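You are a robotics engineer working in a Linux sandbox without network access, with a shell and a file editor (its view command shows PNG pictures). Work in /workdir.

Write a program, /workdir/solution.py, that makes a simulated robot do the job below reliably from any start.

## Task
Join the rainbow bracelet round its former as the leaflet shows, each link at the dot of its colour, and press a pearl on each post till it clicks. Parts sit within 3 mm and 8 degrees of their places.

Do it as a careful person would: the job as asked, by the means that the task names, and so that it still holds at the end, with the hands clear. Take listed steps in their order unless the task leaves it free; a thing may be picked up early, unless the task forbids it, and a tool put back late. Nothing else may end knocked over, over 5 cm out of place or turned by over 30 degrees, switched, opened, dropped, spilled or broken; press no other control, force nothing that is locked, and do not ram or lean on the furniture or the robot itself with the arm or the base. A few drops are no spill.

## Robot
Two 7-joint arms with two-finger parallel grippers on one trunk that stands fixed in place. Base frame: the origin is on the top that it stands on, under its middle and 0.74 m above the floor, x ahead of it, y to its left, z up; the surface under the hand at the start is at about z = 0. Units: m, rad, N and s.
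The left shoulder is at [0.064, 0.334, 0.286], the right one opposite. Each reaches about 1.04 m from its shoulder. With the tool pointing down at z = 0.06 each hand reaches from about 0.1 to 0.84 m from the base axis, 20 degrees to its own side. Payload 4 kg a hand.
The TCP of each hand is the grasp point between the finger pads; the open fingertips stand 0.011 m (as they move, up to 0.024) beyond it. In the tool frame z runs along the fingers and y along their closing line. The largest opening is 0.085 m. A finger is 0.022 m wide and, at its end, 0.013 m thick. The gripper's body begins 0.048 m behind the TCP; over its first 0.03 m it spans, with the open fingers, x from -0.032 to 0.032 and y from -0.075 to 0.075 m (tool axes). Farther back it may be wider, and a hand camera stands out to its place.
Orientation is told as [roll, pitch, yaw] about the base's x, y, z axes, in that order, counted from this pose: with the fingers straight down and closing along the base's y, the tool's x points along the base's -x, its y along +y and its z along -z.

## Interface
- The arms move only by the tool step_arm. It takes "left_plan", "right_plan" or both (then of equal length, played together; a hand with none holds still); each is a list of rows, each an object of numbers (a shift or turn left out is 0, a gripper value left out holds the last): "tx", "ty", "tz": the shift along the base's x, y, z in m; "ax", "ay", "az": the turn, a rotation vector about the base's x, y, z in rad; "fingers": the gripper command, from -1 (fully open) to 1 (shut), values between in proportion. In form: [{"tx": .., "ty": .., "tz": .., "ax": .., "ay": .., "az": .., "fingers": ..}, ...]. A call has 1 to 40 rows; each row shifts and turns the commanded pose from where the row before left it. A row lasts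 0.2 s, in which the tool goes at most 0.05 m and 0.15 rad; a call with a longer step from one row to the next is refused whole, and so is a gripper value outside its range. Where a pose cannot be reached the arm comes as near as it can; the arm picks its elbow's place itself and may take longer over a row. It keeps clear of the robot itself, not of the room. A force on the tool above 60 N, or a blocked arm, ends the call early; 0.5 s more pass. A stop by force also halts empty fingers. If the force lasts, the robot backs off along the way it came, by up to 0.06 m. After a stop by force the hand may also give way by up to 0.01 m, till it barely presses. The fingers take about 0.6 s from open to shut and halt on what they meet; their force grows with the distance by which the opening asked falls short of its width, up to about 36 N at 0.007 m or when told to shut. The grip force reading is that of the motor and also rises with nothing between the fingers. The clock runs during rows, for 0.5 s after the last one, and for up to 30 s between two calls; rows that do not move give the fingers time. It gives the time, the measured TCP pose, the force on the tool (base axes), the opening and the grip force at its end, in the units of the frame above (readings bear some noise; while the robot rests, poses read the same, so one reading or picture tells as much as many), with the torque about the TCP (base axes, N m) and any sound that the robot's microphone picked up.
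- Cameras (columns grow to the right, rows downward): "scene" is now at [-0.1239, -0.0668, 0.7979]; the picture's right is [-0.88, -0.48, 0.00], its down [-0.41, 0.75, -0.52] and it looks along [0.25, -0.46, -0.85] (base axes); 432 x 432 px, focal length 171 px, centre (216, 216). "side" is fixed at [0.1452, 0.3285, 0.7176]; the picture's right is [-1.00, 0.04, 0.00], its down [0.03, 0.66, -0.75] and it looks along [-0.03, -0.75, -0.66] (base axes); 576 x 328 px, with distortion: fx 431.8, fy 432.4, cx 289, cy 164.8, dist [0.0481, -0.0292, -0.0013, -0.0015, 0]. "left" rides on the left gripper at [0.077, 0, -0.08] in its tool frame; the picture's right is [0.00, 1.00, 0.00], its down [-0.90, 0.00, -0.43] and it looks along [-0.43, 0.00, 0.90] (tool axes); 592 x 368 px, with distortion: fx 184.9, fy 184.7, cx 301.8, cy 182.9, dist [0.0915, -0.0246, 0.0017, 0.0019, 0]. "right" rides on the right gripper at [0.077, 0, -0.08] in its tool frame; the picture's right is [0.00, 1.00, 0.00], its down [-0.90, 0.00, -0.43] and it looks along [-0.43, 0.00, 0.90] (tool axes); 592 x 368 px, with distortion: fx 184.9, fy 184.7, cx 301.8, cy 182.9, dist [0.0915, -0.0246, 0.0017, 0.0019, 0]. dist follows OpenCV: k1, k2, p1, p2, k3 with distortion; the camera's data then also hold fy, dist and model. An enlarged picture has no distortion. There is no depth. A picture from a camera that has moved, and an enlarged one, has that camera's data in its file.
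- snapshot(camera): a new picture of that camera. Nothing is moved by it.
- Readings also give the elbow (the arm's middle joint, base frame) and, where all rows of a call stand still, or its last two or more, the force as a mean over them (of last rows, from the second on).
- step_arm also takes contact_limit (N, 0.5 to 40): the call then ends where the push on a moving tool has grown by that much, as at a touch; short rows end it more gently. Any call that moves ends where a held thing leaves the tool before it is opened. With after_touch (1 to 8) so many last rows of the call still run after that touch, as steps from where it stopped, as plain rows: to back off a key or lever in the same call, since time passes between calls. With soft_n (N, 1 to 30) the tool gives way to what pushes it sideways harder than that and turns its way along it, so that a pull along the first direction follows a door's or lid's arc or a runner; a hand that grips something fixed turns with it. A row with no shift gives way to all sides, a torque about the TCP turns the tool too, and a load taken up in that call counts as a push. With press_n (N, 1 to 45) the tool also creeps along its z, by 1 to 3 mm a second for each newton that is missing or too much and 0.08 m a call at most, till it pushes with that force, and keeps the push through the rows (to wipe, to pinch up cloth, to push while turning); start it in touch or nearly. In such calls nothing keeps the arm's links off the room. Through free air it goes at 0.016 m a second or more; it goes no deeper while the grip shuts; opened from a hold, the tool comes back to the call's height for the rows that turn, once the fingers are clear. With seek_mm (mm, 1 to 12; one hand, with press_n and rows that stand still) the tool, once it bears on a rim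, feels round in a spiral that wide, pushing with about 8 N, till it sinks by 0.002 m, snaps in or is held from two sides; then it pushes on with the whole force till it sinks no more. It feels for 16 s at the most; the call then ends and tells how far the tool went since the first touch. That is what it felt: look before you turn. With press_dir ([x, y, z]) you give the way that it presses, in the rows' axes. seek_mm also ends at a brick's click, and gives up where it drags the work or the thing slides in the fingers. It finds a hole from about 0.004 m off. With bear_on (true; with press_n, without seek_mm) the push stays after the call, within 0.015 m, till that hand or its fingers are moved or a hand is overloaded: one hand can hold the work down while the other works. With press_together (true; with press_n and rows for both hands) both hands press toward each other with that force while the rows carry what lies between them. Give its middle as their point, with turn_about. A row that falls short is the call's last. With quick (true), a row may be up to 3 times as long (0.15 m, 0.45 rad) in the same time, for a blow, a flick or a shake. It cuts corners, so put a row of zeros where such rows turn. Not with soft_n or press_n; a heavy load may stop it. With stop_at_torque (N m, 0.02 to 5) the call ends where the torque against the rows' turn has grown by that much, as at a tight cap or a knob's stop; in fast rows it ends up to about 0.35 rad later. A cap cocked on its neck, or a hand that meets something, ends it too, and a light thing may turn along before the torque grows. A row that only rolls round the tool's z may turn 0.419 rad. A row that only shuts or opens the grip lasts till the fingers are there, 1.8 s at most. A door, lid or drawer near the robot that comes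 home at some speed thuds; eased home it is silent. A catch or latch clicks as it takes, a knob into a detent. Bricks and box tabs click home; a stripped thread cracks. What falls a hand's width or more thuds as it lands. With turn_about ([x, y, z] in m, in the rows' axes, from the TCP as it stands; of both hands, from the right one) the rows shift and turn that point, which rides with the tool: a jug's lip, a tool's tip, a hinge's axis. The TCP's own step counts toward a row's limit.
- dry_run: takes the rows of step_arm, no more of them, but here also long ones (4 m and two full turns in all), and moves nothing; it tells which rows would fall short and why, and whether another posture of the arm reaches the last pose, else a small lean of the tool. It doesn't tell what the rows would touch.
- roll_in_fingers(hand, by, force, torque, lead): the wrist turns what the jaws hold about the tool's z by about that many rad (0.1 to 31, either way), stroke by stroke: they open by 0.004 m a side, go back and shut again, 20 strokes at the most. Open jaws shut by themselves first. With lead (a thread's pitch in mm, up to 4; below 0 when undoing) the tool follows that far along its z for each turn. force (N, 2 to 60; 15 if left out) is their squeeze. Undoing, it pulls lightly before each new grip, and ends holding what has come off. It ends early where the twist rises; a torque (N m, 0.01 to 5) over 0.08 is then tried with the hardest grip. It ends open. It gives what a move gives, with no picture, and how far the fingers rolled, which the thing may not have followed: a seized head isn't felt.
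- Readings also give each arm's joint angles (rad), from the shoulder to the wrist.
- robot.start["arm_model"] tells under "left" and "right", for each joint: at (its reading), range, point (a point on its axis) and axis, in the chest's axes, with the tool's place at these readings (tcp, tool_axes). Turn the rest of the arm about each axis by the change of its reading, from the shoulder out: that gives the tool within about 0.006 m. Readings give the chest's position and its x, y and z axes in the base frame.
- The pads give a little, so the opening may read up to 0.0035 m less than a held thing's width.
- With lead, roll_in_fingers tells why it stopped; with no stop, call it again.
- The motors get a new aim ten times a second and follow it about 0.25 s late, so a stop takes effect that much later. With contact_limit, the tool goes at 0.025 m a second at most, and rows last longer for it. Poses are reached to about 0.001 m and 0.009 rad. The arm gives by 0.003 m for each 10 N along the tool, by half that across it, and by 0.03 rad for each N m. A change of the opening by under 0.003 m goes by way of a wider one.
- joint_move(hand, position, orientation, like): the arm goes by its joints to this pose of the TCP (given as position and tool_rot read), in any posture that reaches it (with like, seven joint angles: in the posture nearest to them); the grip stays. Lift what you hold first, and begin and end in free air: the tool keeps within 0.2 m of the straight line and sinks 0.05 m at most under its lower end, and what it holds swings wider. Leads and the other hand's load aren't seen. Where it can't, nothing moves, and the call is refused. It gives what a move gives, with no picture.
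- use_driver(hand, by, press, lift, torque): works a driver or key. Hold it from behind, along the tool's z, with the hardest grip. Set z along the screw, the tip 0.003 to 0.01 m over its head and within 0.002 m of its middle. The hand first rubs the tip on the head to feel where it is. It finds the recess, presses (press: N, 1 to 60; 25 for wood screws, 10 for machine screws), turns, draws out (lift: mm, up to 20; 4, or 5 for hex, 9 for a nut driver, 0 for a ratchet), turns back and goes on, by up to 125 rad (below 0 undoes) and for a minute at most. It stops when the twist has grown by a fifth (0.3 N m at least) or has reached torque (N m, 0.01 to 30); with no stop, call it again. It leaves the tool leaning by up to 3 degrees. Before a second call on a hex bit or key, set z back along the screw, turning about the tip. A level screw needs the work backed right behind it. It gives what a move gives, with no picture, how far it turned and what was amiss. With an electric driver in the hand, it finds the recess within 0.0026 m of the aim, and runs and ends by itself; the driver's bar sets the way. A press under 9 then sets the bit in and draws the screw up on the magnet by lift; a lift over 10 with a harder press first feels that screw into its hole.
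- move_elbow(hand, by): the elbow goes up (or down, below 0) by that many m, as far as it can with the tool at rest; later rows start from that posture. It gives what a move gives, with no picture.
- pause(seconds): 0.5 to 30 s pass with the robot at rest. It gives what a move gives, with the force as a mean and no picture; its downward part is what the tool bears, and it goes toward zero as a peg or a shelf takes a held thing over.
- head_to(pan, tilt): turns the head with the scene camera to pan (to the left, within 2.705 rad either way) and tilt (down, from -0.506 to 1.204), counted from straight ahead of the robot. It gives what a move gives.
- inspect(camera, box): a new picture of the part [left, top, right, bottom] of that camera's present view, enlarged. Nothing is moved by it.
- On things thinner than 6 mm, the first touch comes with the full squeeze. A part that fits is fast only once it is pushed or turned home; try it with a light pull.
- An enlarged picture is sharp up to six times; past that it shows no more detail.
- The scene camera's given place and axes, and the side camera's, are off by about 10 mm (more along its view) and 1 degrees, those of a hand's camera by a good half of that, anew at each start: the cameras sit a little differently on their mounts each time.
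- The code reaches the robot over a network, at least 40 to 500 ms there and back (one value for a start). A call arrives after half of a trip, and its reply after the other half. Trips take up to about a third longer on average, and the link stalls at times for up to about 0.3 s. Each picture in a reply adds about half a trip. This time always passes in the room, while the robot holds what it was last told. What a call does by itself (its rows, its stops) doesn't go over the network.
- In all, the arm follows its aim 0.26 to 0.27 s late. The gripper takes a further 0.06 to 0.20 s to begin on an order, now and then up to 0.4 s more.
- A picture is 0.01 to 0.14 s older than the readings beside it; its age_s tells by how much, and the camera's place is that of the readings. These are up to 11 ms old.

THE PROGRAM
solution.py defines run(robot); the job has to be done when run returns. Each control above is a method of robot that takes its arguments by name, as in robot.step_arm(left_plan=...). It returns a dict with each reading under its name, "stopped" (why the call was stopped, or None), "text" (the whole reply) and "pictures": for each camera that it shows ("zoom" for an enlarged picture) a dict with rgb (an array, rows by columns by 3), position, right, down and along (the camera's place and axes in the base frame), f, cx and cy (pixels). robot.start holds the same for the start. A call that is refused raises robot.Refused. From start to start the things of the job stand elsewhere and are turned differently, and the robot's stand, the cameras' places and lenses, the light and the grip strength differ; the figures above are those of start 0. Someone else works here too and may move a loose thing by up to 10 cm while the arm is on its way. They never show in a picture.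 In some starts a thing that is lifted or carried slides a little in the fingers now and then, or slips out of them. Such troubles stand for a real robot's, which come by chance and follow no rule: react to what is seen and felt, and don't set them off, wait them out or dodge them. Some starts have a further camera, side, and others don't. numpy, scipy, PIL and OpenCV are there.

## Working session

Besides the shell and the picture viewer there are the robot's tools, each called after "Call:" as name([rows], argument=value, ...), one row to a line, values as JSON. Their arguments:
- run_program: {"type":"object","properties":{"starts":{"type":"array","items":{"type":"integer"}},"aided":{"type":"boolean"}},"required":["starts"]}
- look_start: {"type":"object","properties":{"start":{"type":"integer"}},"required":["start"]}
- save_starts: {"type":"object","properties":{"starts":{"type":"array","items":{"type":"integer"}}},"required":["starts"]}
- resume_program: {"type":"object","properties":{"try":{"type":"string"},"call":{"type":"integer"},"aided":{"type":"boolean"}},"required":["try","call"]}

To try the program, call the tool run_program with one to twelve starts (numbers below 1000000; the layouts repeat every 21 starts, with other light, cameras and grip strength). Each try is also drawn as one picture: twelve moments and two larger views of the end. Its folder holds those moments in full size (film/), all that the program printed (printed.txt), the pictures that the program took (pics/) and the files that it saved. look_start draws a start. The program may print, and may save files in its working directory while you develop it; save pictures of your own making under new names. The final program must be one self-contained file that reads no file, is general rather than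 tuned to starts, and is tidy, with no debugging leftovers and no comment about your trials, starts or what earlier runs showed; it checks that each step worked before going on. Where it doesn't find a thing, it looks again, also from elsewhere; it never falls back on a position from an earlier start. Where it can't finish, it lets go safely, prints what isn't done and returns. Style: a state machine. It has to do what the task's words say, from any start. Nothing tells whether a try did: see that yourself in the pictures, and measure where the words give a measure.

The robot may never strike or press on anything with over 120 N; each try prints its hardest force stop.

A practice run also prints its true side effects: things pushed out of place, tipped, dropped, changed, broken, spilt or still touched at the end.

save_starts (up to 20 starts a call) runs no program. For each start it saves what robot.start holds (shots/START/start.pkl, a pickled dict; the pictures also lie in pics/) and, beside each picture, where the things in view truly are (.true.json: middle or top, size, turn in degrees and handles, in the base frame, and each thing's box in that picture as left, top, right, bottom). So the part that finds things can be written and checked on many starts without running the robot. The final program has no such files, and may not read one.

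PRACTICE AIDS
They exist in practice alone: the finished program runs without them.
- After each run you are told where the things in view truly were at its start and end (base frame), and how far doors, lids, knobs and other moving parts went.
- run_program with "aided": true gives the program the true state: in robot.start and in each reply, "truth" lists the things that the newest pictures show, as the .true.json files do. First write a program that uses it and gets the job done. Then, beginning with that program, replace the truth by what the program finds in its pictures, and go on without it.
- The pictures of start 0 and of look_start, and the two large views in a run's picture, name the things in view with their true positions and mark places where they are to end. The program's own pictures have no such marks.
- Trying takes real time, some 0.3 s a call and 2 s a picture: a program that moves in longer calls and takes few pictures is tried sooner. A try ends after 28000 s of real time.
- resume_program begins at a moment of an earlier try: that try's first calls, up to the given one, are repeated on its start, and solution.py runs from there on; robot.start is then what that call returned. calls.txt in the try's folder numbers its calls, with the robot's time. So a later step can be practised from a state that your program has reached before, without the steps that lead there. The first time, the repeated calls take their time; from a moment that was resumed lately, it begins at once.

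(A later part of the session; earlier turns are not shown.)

```bash
cd /workdir; cat dev/src/22_finding.py dev/src/25_arm.py dev/src/30_hand.py
```

```text
# ---------------------------------------------------------------- finding things on the table

def spot_former(view):
    """Where a round patch of wood as large as the former lies, as seen from afar; None if there is none."""
    wood = cv2.morphologyEx(view.mask("wood"), cv2.MORPH_OPEN, np.ones((3, 3), np.uint8))
    patches = [(area * plane_area(view, centre, DISC_HEIGHT) / (np.pi * DISC_RADIUS ** 2), view.on_plane(centre, DISC_HEIGHT))
               for centre, area, _ in blobs(wood, 20)]
    patches = [(abs(share - 0.8), place) for share, place in patches if 0.2 < share < 1.5 and norm(place) < 1.0]
    return min(patches, key=lambda patch: patch[0])[1] if patches else None


def table_mask(view, centre):
    """The pixels that have the tint of the table round the former's centre."""
    logs = np.log(cv2.GaussianBlur(view.rgb.astype(np.float32), (0, 0), 0.8) + 8)
    tint = logs[..., [0, 2]] - logs[..., [1]]
    pixels = view.project(centre * [1, 1, 0] + polar(np.linspace(0.08, 0.2, 6)[:, None], np.arange(60) * 6 * DEG)).reshape(-1, 2)
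    samples = View.sample(np.dstack([tint, logs[..., 1]]), pixels[view.contains(pixels)] if view.contains(pixels).any() else pixels)
    usual = samples[(norm(samples[:, None] - samples) < 0.08).sum(1).argmax()]
    return ((norm(tint - usual[:2]) < 0.09) & (logs[..., 1] > usual[2] - 0.6)).astype(np.float32)


def find_leaflet(views, centre):
    """The leaflet's pose: its sheet faces the former's centre and covers print, and the table shows along its edges."""
    def on_sheet(across, up):
        across, up = np.broadcast_arrays(across, up)
        return np.stack([np.maximum(up, 0) * np.tan(LEAFLET_LEAN) + np.minimum(up, 0), across, np.maximum(up, 0)], -1).reshape(-1, 3)

    def outline(inset):
        half, steps = LEAFLET_WIDTH / 2 - inset, np.linspace(0.03, 0.97, 12)
        return np.vstack([on_sheet((2 * steps - 1) * half, up) for up in (inset, LEAFLET_HEIGHT - inset)]
                         + [on_sheet(across, steps * LEAFLET_HEIGHT) for across in (-half, half)])

    def score(guesses, blur):
        places = np.tile(np.eye(4), (len(guesses), 1, 1))
        places[:, :3, :3], places[:, :2, 3] = rotation(np.outer(guesses[:, 2], UP)), guesses[:, :2]
        inner, outer, total = carried(places, np.vstack([sheet, outline(blur)])), carried(places, outline(-blur)), 0
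        for view, (within, beside) in zip(views, evidence):
            facing = ((view.eye - places[:, :3, 3]) * (places[:, :3, :3] @ normal)).sum(1) > 0.05
            total += facing * (View.sample(within, view.project(inner)).sum(1) + View.sample(beside, view.project(outer)).sum(1))
        return total

    sheet = on_sheet(np.linspace(-0.42, 0.42, 8)[:, None] * LEAFLET_WIDTH, np.linspace(0.12, 0.8, 5) * LEAFLET_HEIGHT)
    normal, evidence = np.array([-np.cos(LEAFLET_LEAN), 0, np.sin(LEAFLET_LEAN)]), []
    for view in views:
        table, bright = table_mask(view, centre), view.hsv[..., 2] > 0.3
        ink = cv2.blur(np.max([view.mask(colour) for colour in ("red", "green", "yellow", "purple")], 0).astype(np.float32), (15, 15))
        evidence.append((((0.15 * bright + 4 * np.minimum(ink, 0.3)) * (1 - table) - table).astype(np.float32), table))
    steps, chance = np.arange(-0.5, 0.51, 0.035), np.random.default_rng(0)
    guesses = np.array([(centre[0] + x, centre[1] + y, bearing((x, y)) + askew * DEG)
                        for x, y, askew in itertools.product(steps, steps, range(-60, 61, 12))])
    for blur in np.geomspace(25, 5, 7) * MM:
        best = guesses[np.argsort(-score(guesses, blur))[:40]]
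        guesses = np.vstack([best, np.repeat(best, 40, 0) + chance.normal(size=(1600, 3)) * [0.6, 0.6, 3] * blur])
    return pose((*best[0, :2], 0), rotation(best[0, 2] * UP))


def spot_links(view, colour):
    """Where patches of a link's colour lie, those nearest to a link's size first."""
    mask = cv2.morphologyEx(view.mask(colour, pale=True), cv2.MORPH_CLOSE, np.ones((3, 3), np.uint8))
    patches = [(area * plane_area(view, centre, LINK_HEIGHT / 2) / (650 * MM ** 2), centre) for centre, area, _ in blobs(mask, 5)]
    patches = sorted((patch for patch in patches if 0.06 < patch[0] < 4), key=lambda patch: abs(np.log(patch[0])))
    return [view.on_plane(centre, LINK_HEIGHT / 2) for _, centre in patches]


def spot_pearls(view):
    """Where white spots of a pearl's size lie, with or without a dark hole, those that stand out most first."""
    white, spots = np.log(view.rgb.min(2).astype(np.float32) + 25), []
    for size in np.geomspace(1.2, 24, 12):
        plug = cv2.getStructuringElement(cv2.MORPH_ELLIPSE, (2 * int(0.75 * size + 0.8) + 1,) * 2)
        core = cv2.GaussianBlur(cv2.morphologyEx(white, cv2.MORPH_CLOSE, plug), (0, 0), 0.6 * size)
        hills = core - cv2.GaussianBlur(core, (0, 0), 1.5 * size)
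        peaks = np.argwhere((hills > 0.03) & (hills == cv2.dilate(hills, np.ones((5, 5), np.uint8))))[:, ::-1]
        places = view.on_plane(peaks, FELT_HEIGHT + PEARL.middle[2]) if len(peaks) else ()
        around = cv2.GaussianBlur(white, (0, 0), 0.4 * size)
        for (x, y), place in zip(peaks, places):
            if 0.7 < PEARL_RADIUS * view.pixels_per_metre(place) / (1.55 * size) < 1.4 and view.hsv[y, x, 1] < 0.35:
                ring = np.sort(View.sample(around, (x, y) + polar(2.8 * size, np.arange(16) * 22.5 * DEG)[:, :2]))
                spots.append((core[y, x] - 0.4 * ring[-1] - 0.6 * ring[-5], place))
    places = []
    for contrast, place in sorted(spots, key=lambda spot: -spot[0]):
        if contrast > 0.08 and all(norm(place - other) > 9 * MM for other in places):
            places.append(place)
    return places


def hole_evidence(views, place):
    """Above 0 if the pictures show a pearl's dark hole where that pose has it, below 0 if they show none there."""
    evidence = 0.0
    for view in views:
        facing = np.clip(-3 * unit(view.eye - place[:3, 3]) @ place[:3, 2] - 0.6, 0, 1)
        hole, rim = (View.sample(view.hsv[..., 2], view.project(apply(place, polar(radius, np.arange(12) * 30 * DEG))))
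                     for radius in (1.2 * MM, 4 * MM))
        evidence += facing * np.clip(0.85 - hole.mean() / (np.median(rim) + 0.01), -0.15, 0.15)
    return evidence


def pearl_at(middle, yaw=0.0, slant=0.0):
    return shift(*middle) @ turn(z=yaw) @ turn(y=slant) @ shift(*-PEARL.middle)


def fit_pearl(views, middle, others=()):
    """The best fit of a pearl near that middle: on one of its ends, on its side, on its dome, or leaning in a corner."""
    def fit_at(place, spreads):
        fit = fit_shape(views, "pearl", place, AT_KNOWN_TILT, spreads, others)
        return Fit(fit.pose, fit.score + min(hole_evidence(views, fit.pose), fit.score / 2))

    ends = [fit_at(pearl_at(middle, 0.0, slant), WIDEST_SEARCH) for slant in (0.0, np.pi)]
    middle = apply(best_fit(ends).pose, PEARL.middle)
    sides = [fit_at(pearl_at(middle, yaw, slant * DEG), WIDE_SEARCH[2:-1])
             for yaw, slant in itertools.product(np.arange(12) * 30 * DEG, (85, 132, 160))]
    place, score = max(ends + sides, key=lambda fit: fit.score + 0.03 * any(fit is end for end in ends))
    return Fit(pearl_at(apply(place, PEARL.middle), bearing(place[:3, 2]), tilt(place)), score)


def link_patch(view, colour, point):
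    """The patch of a link's colour near a point, with the glare on it: centre, area and mask; None if there is none."""
    value, own = view.hsv[..., 2], view.mask(colour, pale=True)
    scale = MM * view.pixels_per_metre(point)
    near = cv2.circle(np.zeros_like(own), np.round(view.project(point)).astype(int).tolist(), int(45 * scale), 1, -1)
    bright = (value > 1.12 * np.median(value)) & (sum(view.mask(other) for other in HUES) == 0)
    _, labels, stats, _ = cv2.connectedComponentsWithStats(bright.astype(np.uint8))
    glare = bright & (stats[labels, cv2.CC_STAT_AREA] < 750 * scale ** 2)
    whole = cv2.morphologyEx((own | glare) & near, cv2.MORPH_CLOSE, np.ones((5, 5), np.uint8))
    fringe = cv2.getStructuringElement(cv2.MORPH_ELLIPSE, (2 * int(1.8 * scale) + 1,) * 2)
    patches = blobs(cv2.morphologyEx(whole, cv2.MORPH_OPEN, fringe), 30)
    return max((patch for patch in patches if own[patch[2]].any()), key=lambda patch: own[patch[2]].sum(), default=None)


def leaning_guesses(views, colour, middle):
    """Poses of a link near that middle, however it may lean, whose outlines match its patches in all views best."""
    shape = shape_of(colour)
    patches = [(view, *patch) for view in views for patch in [link_patch(view, colour, middle)] if patch]
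    if len(patches) < 2:
        return []
    across = np.vstack([np.eye(3) - np.outer(ray, ray) for view, centre, _, _ in patches for ray in [view.rays(centre)]])
    feet = np.concatenate([across[3 * k:3 * k + 3] @ view.eye for k, (view, *_) in enumerate(patches)])
    middle = np.linalg.lstsq(np.vstack([across, 0.1 * np.eye(3)]), np.r_[feet, 0.1 * middle], rcond=None)[0]
    matches, bulk = [], np.concatenate(shape.coloured_pieces).mean(0)
    for yaw, pitch, roll in itertools.product(np.arange(0, 360, 15), (0, -18, 18, -36, 36), np.arange(0, 360, 30)):
        place = shift(*middle) @ turn(z=yaw * DEG) @ turn(x=pitch * DEG) @ turn(y=roll * DEG) @ shift(*-bulk)
        outlines = [silhouette(view, shape.coloured_pieces, place) for view, *_ in patches]
        matches.append((sum(cv2.countNonZero(outline & patch) / cv2.countNonZero(outline | patch)
                            for outline, (*_, patch) in zip(outlines, patches)), place))
    return [place for _, place in sorted(matches, key=lambda match: -match[0])[:14]]


def link_guesses(view, colour, point, floor):
    """Poses of a link near a point whose outlines match its patch best: two upright ones, then some fallen ones."""
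    shape, found = shape_of(colour), link_patch(view, colour, point)
    if found is None:
        return []
    centre, area, patch = found
    guesses = []
    for roll in shape.resting_rolls:
        matches = []
        for yaw in np.arange(24) * 15 * DEG:
            place = resting(shape, turn(z=yaw) @ turn(y=roll), floor)
            middle = apply(place, shape.middle)
            place = shift(*view.on_plane(centre, middle[2]) - middle) @ place
            outline = cv2.moments(silhouette(view, shape.coloured_pieces, place))
            if outline["m00"]:
                seen_at = np.array([outline["m10"], outline["m01"]]) / outline["m00"]
                place = shift(*view.on_plane(centre, middle[2]) - view.on_plane(seen_at, middle[2])) @ place
                common = cv2.countNonZero(silhouette(view, shape.coloured_pieces, place) & patch)
                matches.append((common / (area + outline["m00"] - common), place))
        guesses += [place for _, place in sorted(matches, key=lambda match: -match[0])[:2]]
    return guesses


def fit_link(views, colour, expected, floors, others=()):
    """The best fit of a link near where it is expected: as expected, at rest on one of the floors, or leaning on something."""
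    middle = apply(expected, shape_of(colour).middle)
    guesses = [expected] + [guess for floor in floors for guess in link_guesses(views[0], colour, middle, floor)]
    fits = sorted((fit_shape(views, colour, guess, AT_KNOWN_TILT, WIDEST_SEARCH, others) for guess in guesses),
                  key=lambda fit: -fit.score)[:3]
    fits += [fit_shape(views, colour, fit.pose, ANYHOW, WIDE_SEARCH[1:], others) for fit in fits]
    fits += [fit_shape(views, colour, guess, ANYHOW, WIDEST_SEARCH, others) for guess in leaning_guesses(views, colour, middle)]
    return best_fit(fits)


# ---------------------------------------------------------------- the arm's kinematics

PARKED = (-2.2, 0.5, 0, 1.5, 0, 1.1)  # Swung back and outward; the last joint may stand as it likes.


class Arm:
    """Forward and inverse kinematics of one arm, for many postures at once."""

    def __init__(self, model, chest):
        self.known = np.array(model["at"])
        self.low, self.high = np.array(model["range"]).T
        frames = [chest @ pose(point, Rotation.align_vectors([axis], [UP])[0].as_matrix())
                  for point, axis in zip(model["point"], model["axis"])]
        frames.append(chest @ pose(model["tcp"], Rotation.from_matrix(np.array(model["tool_axes"]).T).as_matrix()))
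        self.first, self.links = frames[0], [inverse(a) @ b for a, b in zip(frames, frames[1:])]
        x, y = frames[0][:2, 3]
        self.foot, self.shoulder = np.array([x + 4.2 * MM, y + np.copysign(3 * MM, y), 0]), np.array([x, y, frames[1][2, 3]])
        self.fan = np.array([[azimuth, 0.5, 0, 1.5, 0, 1.1, 0] for azimuth in np.linspace(-3, 3, 25)])
        self.fan_tips = self.forward(self.fan)[0][:, :3, 3]
        self.parked_elbow = self.forward(np.array([[*PARKED, 0]]))[1][0, 3]

    def forward(self, joints):
        """The tool's poses, and a point and the axis of each joint."""
        columns, points, hinges = np.repeat(self.first.T[..., None], len(joints), 2), [], []
        for angles, link in zip((joints - self.known).T, self.links):
            x, y, z, origin = columns
            points.append(origin[:3])
            hinges.append(z[:3])
            cos, sin = np.cos(angles), np.sin(angles)
            columns = np.tensordot(link.T, [cos * x + sin * y, cos * y - sin * x, z, origin], 1)
        return columns.T, np.moveaxis(points, 2, 0), np.moveaxis(hinges, 2, 0)

    def slack(self, joints):
        """How far each joint is from its stops; the elbow's stop when stretched is counted as farther."""
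        return np.minimum(joints - self.low + [0, 0, 0, 0.1, 0, 0, 0], self.high - joints)

    def follow(self, tools, joints, rounds=25, free=0):
        """Postures near the given ones that reach the poses, elbow high and off the stops; and which do."""
        joints = np.array(joints, float)
        for step in range(rounds):
            reached, points, hinges = self.forward(joints)
            error = np.hstack(difference(reached, tools)) * [1, 1, 1, 0.3, 0.3, 0.3]
            slope = np.concatenate([np.cross(hinges, reached[:, None, :3, 3] - points), 0.3 * hinges], 2)
            crowded = np.maximum(0.45 - self.slack(joints), 0) * np.sign(self.low + self.high - 2 * joints)
            wish = (0.8 * crowded * (step >= free) - 0.12 * joints * [0, 0, 1, 0, 0, 0, 0]) * (step < rounds - 4)
            wanted = error - np.einsum("nij,ni->nj", slope, wish)
            gram = slope.transpose(0, 2, 1) @ slope + 1e-4 * np.eye(6)
            change = wish + (slope @ np.linalg.solve(gram, wanted[..., None]))[..., 0]
            joints += change * np.minimum(1, 0.6 / (np.abs(change).max(1, keepdims=True) + 1e-9))
            if step < free:
                joints[:, 6] = wrap(joints[:, 6])
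                joints[:, :6] = np.clip(joints[:, :6], self.low[:6] + 0.05, self.high[:6] - 0.05)
            else:
                joints = np.clip(joints, self.low + 0.05, self.high - 0.05)
        return joints, norm(error) < 0.5 * MM

    def solve(self, tools):
        """The most natural posture for each pose, and its cost: high behind the robot, infinite out of reach."""
        wrists = tools[:, :3, 3] - 0.31 * tools[:, :3, 2]
        seeds = self.fan[norm(wrists[:, None, :2] - self.fan_tips[:, :2]).argmin(1)]
        seeds = np.concatenate([seeds + [0, 0, 0, 0, roll, 0, 0] for roll in (0, 1.4, -1.4)])
        joints, reached = self.follow(np.tile(tools, (3, 1, 1)), seeds, rounds=45, free=15)
        cost = (3 * np.maximum(0.45 - self.slack(joints), 0).sum(1) + 0.4 * np.abs(joints[:, 2]) + 0.1 * np.abs(joints[:, 4])
                + np.maximum(0.4 - np.abs(joints[:, 5]), 0))
        cost = np.where(reached & (np.abs(joints[:, 2]) < 1.5), cost, np.inf).reshape(3, -1)
        cost += 25 * np.maximum(self.foot[0] - 0.05 - wrists[:, 0], 0)
        return joints.reshape(3, -1, 7)[cost.argmin(0), np.arange(len(tools))], cost.min(0)


# ---------------------------------------------------------------- the hand

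FULL_OPENING = 85.3 * MM
PAD_HALF_WIDTH, FINGER_THICKNESS = 11 * MM, 13 * MM
KEEP_OFF, LOAD_MARGIN = 8 * MM, 4.5 * MM
TOUCH_FORCE, FIRM_PUSH, HARD_PUSH = 4.0, 14.0, 25.0
LIKE_POSTURE = 0.25  # By so much a joint may differ from what was planned.
NO_LOAD = np.zeros((0, 3))
TOOL_DOWN = np.diag([-1.0, 1.0, -1.0])
CAMERA_AXES = np.array([[0, 1, 0], [-0.9025, 0, -0.4307], [-0.4307, 0, 0.9025]]).T


class Hindered(Exception):
    """A step could not be made as it was planned."""


def tip_reach(opening):
    """How far the fingertips stand beyond the TCP; their linkage swings them forward as they shut."""
    return 11 * MM + np.sqrt((57.5 * MM) ** 2 - (37 * MM - (FULL_OPENING - opening) / 2) ** 2) - 44 * MM


def tool_axes(yaw, lean=0.0):
    """The tool pointing down, then leant about its closing line; above 0 it leans to its camera's side."""
    return rotation([0, 0, yaw]) @ TOOL_DOWN @ rotation([0, -lean, 0])


def mirrored(half):
    balls = np.vstack([half, np.array(half) * [1, -1, 1, 1]])
    balls = np.unique(balls + 0.0, axis=0)
    return balls[:, :3], balls[:, 3]


@functools.lru_cache(maxsize=64)
def hand_surface(opening):
    """The front of the hand in the tool frame, as centres and radii; the fingers are points on their surface."""
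    reach = tip_reach(opening)
    fingers = [(x * PAD_HALF_WIDTH / 3, opening / 2 + y * FINGER_THICKNESS / 3, reach - back * MM, 0)
               for x in range(-3, 4) for y in range(4) for back in (0, 4, 8, 13, 19, 27, 36)
               if back == 0 or abs(x) == 3 or y in (0, 3)]
    return mirrored(fingers + [(0, opening / 2 + 0.017, reach - 0.046, 0.015), (0, opening / 4 + 0.032, -0.06, 0.024),
                               (0, 0, -0.088, 0.043), (0, 0, -0.115, 0.043), (0.08, 0, -0.09, 0.022), (0.055, 0.028, -0.145, 0.025)])


@functools.lru_cache(maxsize=64)
def hand_balls(opening):
    """The hand and wrist as the robot keeps them off its own body, which is KEEP_OFF larger than they are."""
    y, z = opening / 2 / MM, tip_reach(opening) / MM
    half = [(x, y + 6.3, z - 6, 17.2) for x in (-5.8, 5.8)] + [(x, y + 22, -52, 16) for x in (-10, 10)]
    half += [(0, y + 12, z - 24, 20), (0, y + 31, z - 42, 16.5), (0, 0, -87, 62), (77, 0, -102, 34), (51, 28, -144, 34)]
    half += [(0, 0, back, radius) for back, radius in zip(np.linspace(-126, -310, 7), (67, 62, 58, 58, 58, 58, 66))]
    return mirrored(np.array(half) * MM)


def laden_balls(opening, load):
    """The hand's balls together with those round the load's points (tool frame)."""
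    centres, radii = hand_balls(round(opening, 4))
    return np.vstack([centres, load]), np.r_[radii, np.full(len(load), LOAD_MARGIN)]


def hand_cover(tool, opening):
    """A test of which points the fingers and their linkage hide from an eye."""
    reach = tip_reach(opening)
    boxes = np.array([[[-PAD_HALF_WIDTH, opening / 2 + 0.3 * MM, reach - 0.06], [PAD_HALF_WIDTH, opening / 2 + FINGER_THICKNESS, reach]],
                      [[-0.02, opening / 2, -0.09], [0.02, opening / 2 + 0.035, reach - 0.038]],
                      [[-0.035, 0, -0.14], [0.035, 0.06, -0.048]]])

    def hidden(points, eye):
        points, eye = apply(inverse(tool), points), apply(inverse(tool), eye)
        covered = np.zeros(len(points), bool)
        for (low, high), mirror in itertools.product(boxes, ([1, 1, 1], [1, -1, 1])):
            ray = (eye - points) * mirror + 1e-12
            a, b = (low - points * mirror) / ray, (high - points * mirror) / ray
            covered |= np.maximum(np.minimum(a, b).max(1), 0) < np.minimum(np.maximum(a, b).min(1), 1)
        return covered

    return hidden


def row_between(start, end):
    return dict(zip(("tx", "ty", "tz", "ax", "ay", "az"), np.concatenate(difference(start, end)).tolist()))


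class Hand:
    """One arm with its gripper and camera. Both hands share the dict of the latest readings."""

    def __init__(self, robot, side, readings):
        self.robot, self.side, self.readings = robot, side, readings
        self.arm = Arm(robot.start["arm_model"][side], pose(readings["chest position"], np.array(readings["chest axes"]).T))
        self.lens = robot.start["pictures"][side]
        self.mount, self.calibrated = np.zeros(6), False
        self.bias = np.zeros(3)
        self.camera_places = [apply(inverse(self.pose), self.lens["position"])]
        self.aim = self.pose
        self.grip_width = None
        self.clicked = self.settled = False

    def _read(self, name):
        return np.array(self.readings[f"{self.side}_{name}"], float)

    @property
    def pose(self):
        axes = Rotation.from_euler("xyz", self._read("tool_rot")).as_matrix() @ TOOL_DOWN
        return pose(self._read("position") + self.bias, axes)

    @property
    def joints(self):
        return self._read("joint angles")

    @property
    def opening(self):
        return float(self._read("opening"))

    @property
    def camera_on_tool(self):
        return pose(np.mean(self.camera_places, 0), CAMERA_AXES)

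    def _note(self, reply, settled=False):
        self.readings.update(reply)
        self.settled = settled
        self.clicked |= any(line.startswith("heard") and "snap" in line for line in reply["text"].splitlines())
        return reply["stopped"]

    def _step(self, rows, **options):
        return self._note(self.robot.step_arm(**{f"{self.side}_plan": rows}, **options))

    def _arrive(self, goal, stopped):
        """Keep track of the commanded pose, from which rows start, and make sure of the grip."""
        miss, spin = difference(goal, self.pose)
        arrived = not stopped and norm(miss) < 4 * MM and norm(spin) < 0.04
        self.aim = pose(goal[:3, 3] + 0.4 * miss, rotation(0.4 * spin) @ goal[:3, :3]) if arrived else self.pose
        if self.grip_width is not None and abs(self.opening - self.grip_width) > 3 * MM:
            raise Hindered("the part has slipped from its grip")
        return arrived

    def _play(self, goals, length, **options):
        steps = [self.aim]
        for goal in goals:
            steps += interpolate(steps[-1], goal, length, 0.1)
        rows, stopped = [row_between(a, b) for a, b in zip(steps, steps[1:])] + [{}], None
        while rows and not stopped:
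            stopped, rows = self._step(rows[:40], **options), rows[40:]
        return self._arrive(goals[-1], stopped), stopped

    def move(self, goals, length=15 * MM):
        """Go straight from pose to pose."""
        arrived, stopped = self._play(goals, length)
        if not arrived and not stopped:
            arrived, stopped = self._play(goals[-1:], length)
        if not arrived:
            raise Hindered(stopped or "the arm fell short")

    def rise(self, height):
        self.move([shift(z=height) @ self.aim])

    def feel(self, goals, force, length=4 * MM):
        """Go through poses till something pushes back that hard; tell whether the last was reached."""
        return self._play(goals, length, contact_limit=force)[0]

    def push_home(self):
        """Push the held pearl down till it clicks, harder if need be."""
        for force in (FIRM_PUSH, HARD_PUSH):
            if not self.clicked:
                self.feel([shift(z=-force * MM) @ self.aim], force, 2 * MM)

    def bear_down(self):
        """Push down step by step on the pearl that is touched, harder if need be; tell whether it has clicked.

        Under the load the arm also yields to the side; each step makes up for that.
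        """
        self.rest()
        start, idle = self.pose[:3, 3], self._read("ft_force")[2]
        for _ in range(16):
            before, self.aim = self.aim, shift(*0.8 * (start - self.pose[:3, 3])[:2], -1.8 * MM) @ self.aim
            if self._step([row_between(before, self.aim), {}, {}, {}]):
                self.aim = self.pose
                break
            push, sunk = self._read("ft_force")[2] - idle, start[2] - self.pose[2, 3]
            if push > (FIRM_PUSH if self.clicked else HARD_PUSH) or sunk > 5 * MM:
                break
        return self.clicked

    def swing(self, joints):
        """Go to a posture by the joints; tell whether the arm has ended in it. A way that is refused is halved."""
        goal = self.arm.forward(joints[None])[0][0]
        angles = Rotation.from_matrix(goal[:3, :3] @ TOOL_DOWN).as_euler("xyz")
        try:
            stopped = self._note(self.robot.joint_move(hand=self.side, position=(goal[:3, 3] - self.bias).tolist(),
                                                       orientation=angles.tolist(), like=joints.tolist()))
        except self.robot.Refused:
            if np.abs(joints - self.joints).max() > 2 * LIKE_POSTURE:
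                return self.swing((joints + self.joints) / 2) and self.swing(joints)
            self.move([goal], 15 * MM)
        else:
            if not self._arrive(goal, stopped):
                raise Hindered(stopped or "the arm fell short")
        return np.abs(joints - self.joints).max() < LIKE_POSTURE

    def rest(self, seconds=0.5):
        self._note(self.robot.pause(seconds=seconds), settled=True)

    def open(self, opening):
        self.grip_width = None
        self._step([{"fingers": float(np.clip(1 - 2 * opening / FULL_OPENING, -1, 1))}, {}, {}])

    def grip(self):
        self.open(0.0)
        self.grip_width, self.clicked = self.opening, False

    def look(self, point=None, span=0.0):
        """A picture; with a point, enlarged so that about span metres round it fit in its height."""
        if not self.settled:
            self.rest()
        if point is None:
            reply = self.robot.snapshot(camera=self.side)
        else:
            camera = self.pose @ self.camera_on_tool
            plain = View(dict(self.lens, **dict(zip(("right", "down", "along", "position"), camera[:3].T))), self.mount)
            reply = self.robot.inspect(camera=self.side, box=plain.box_round(point, span))
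        self._note(reply, settled=True)
        view = View(reply["pictures"][self.side if point is None else "zoom"], self.mount)
        if not self.calibrated:
            self.camera_places.append(apply(inverse(self.pose), view.told[:3, 3] + self.bias))
        view.tool = view.told @ inverse(self.camera_on_tool)
        view.screens.append(hand_cover(view.tool, self.opening))
        # The pictures tell where things are, so the hand's pose is counted from its camera's.
        offset = view.tool[:3, 3] - self.pose[:3, 3]
        self.bias, self.aim = self.bias + offset, shift(*offset) @ self.aim
        return view
```

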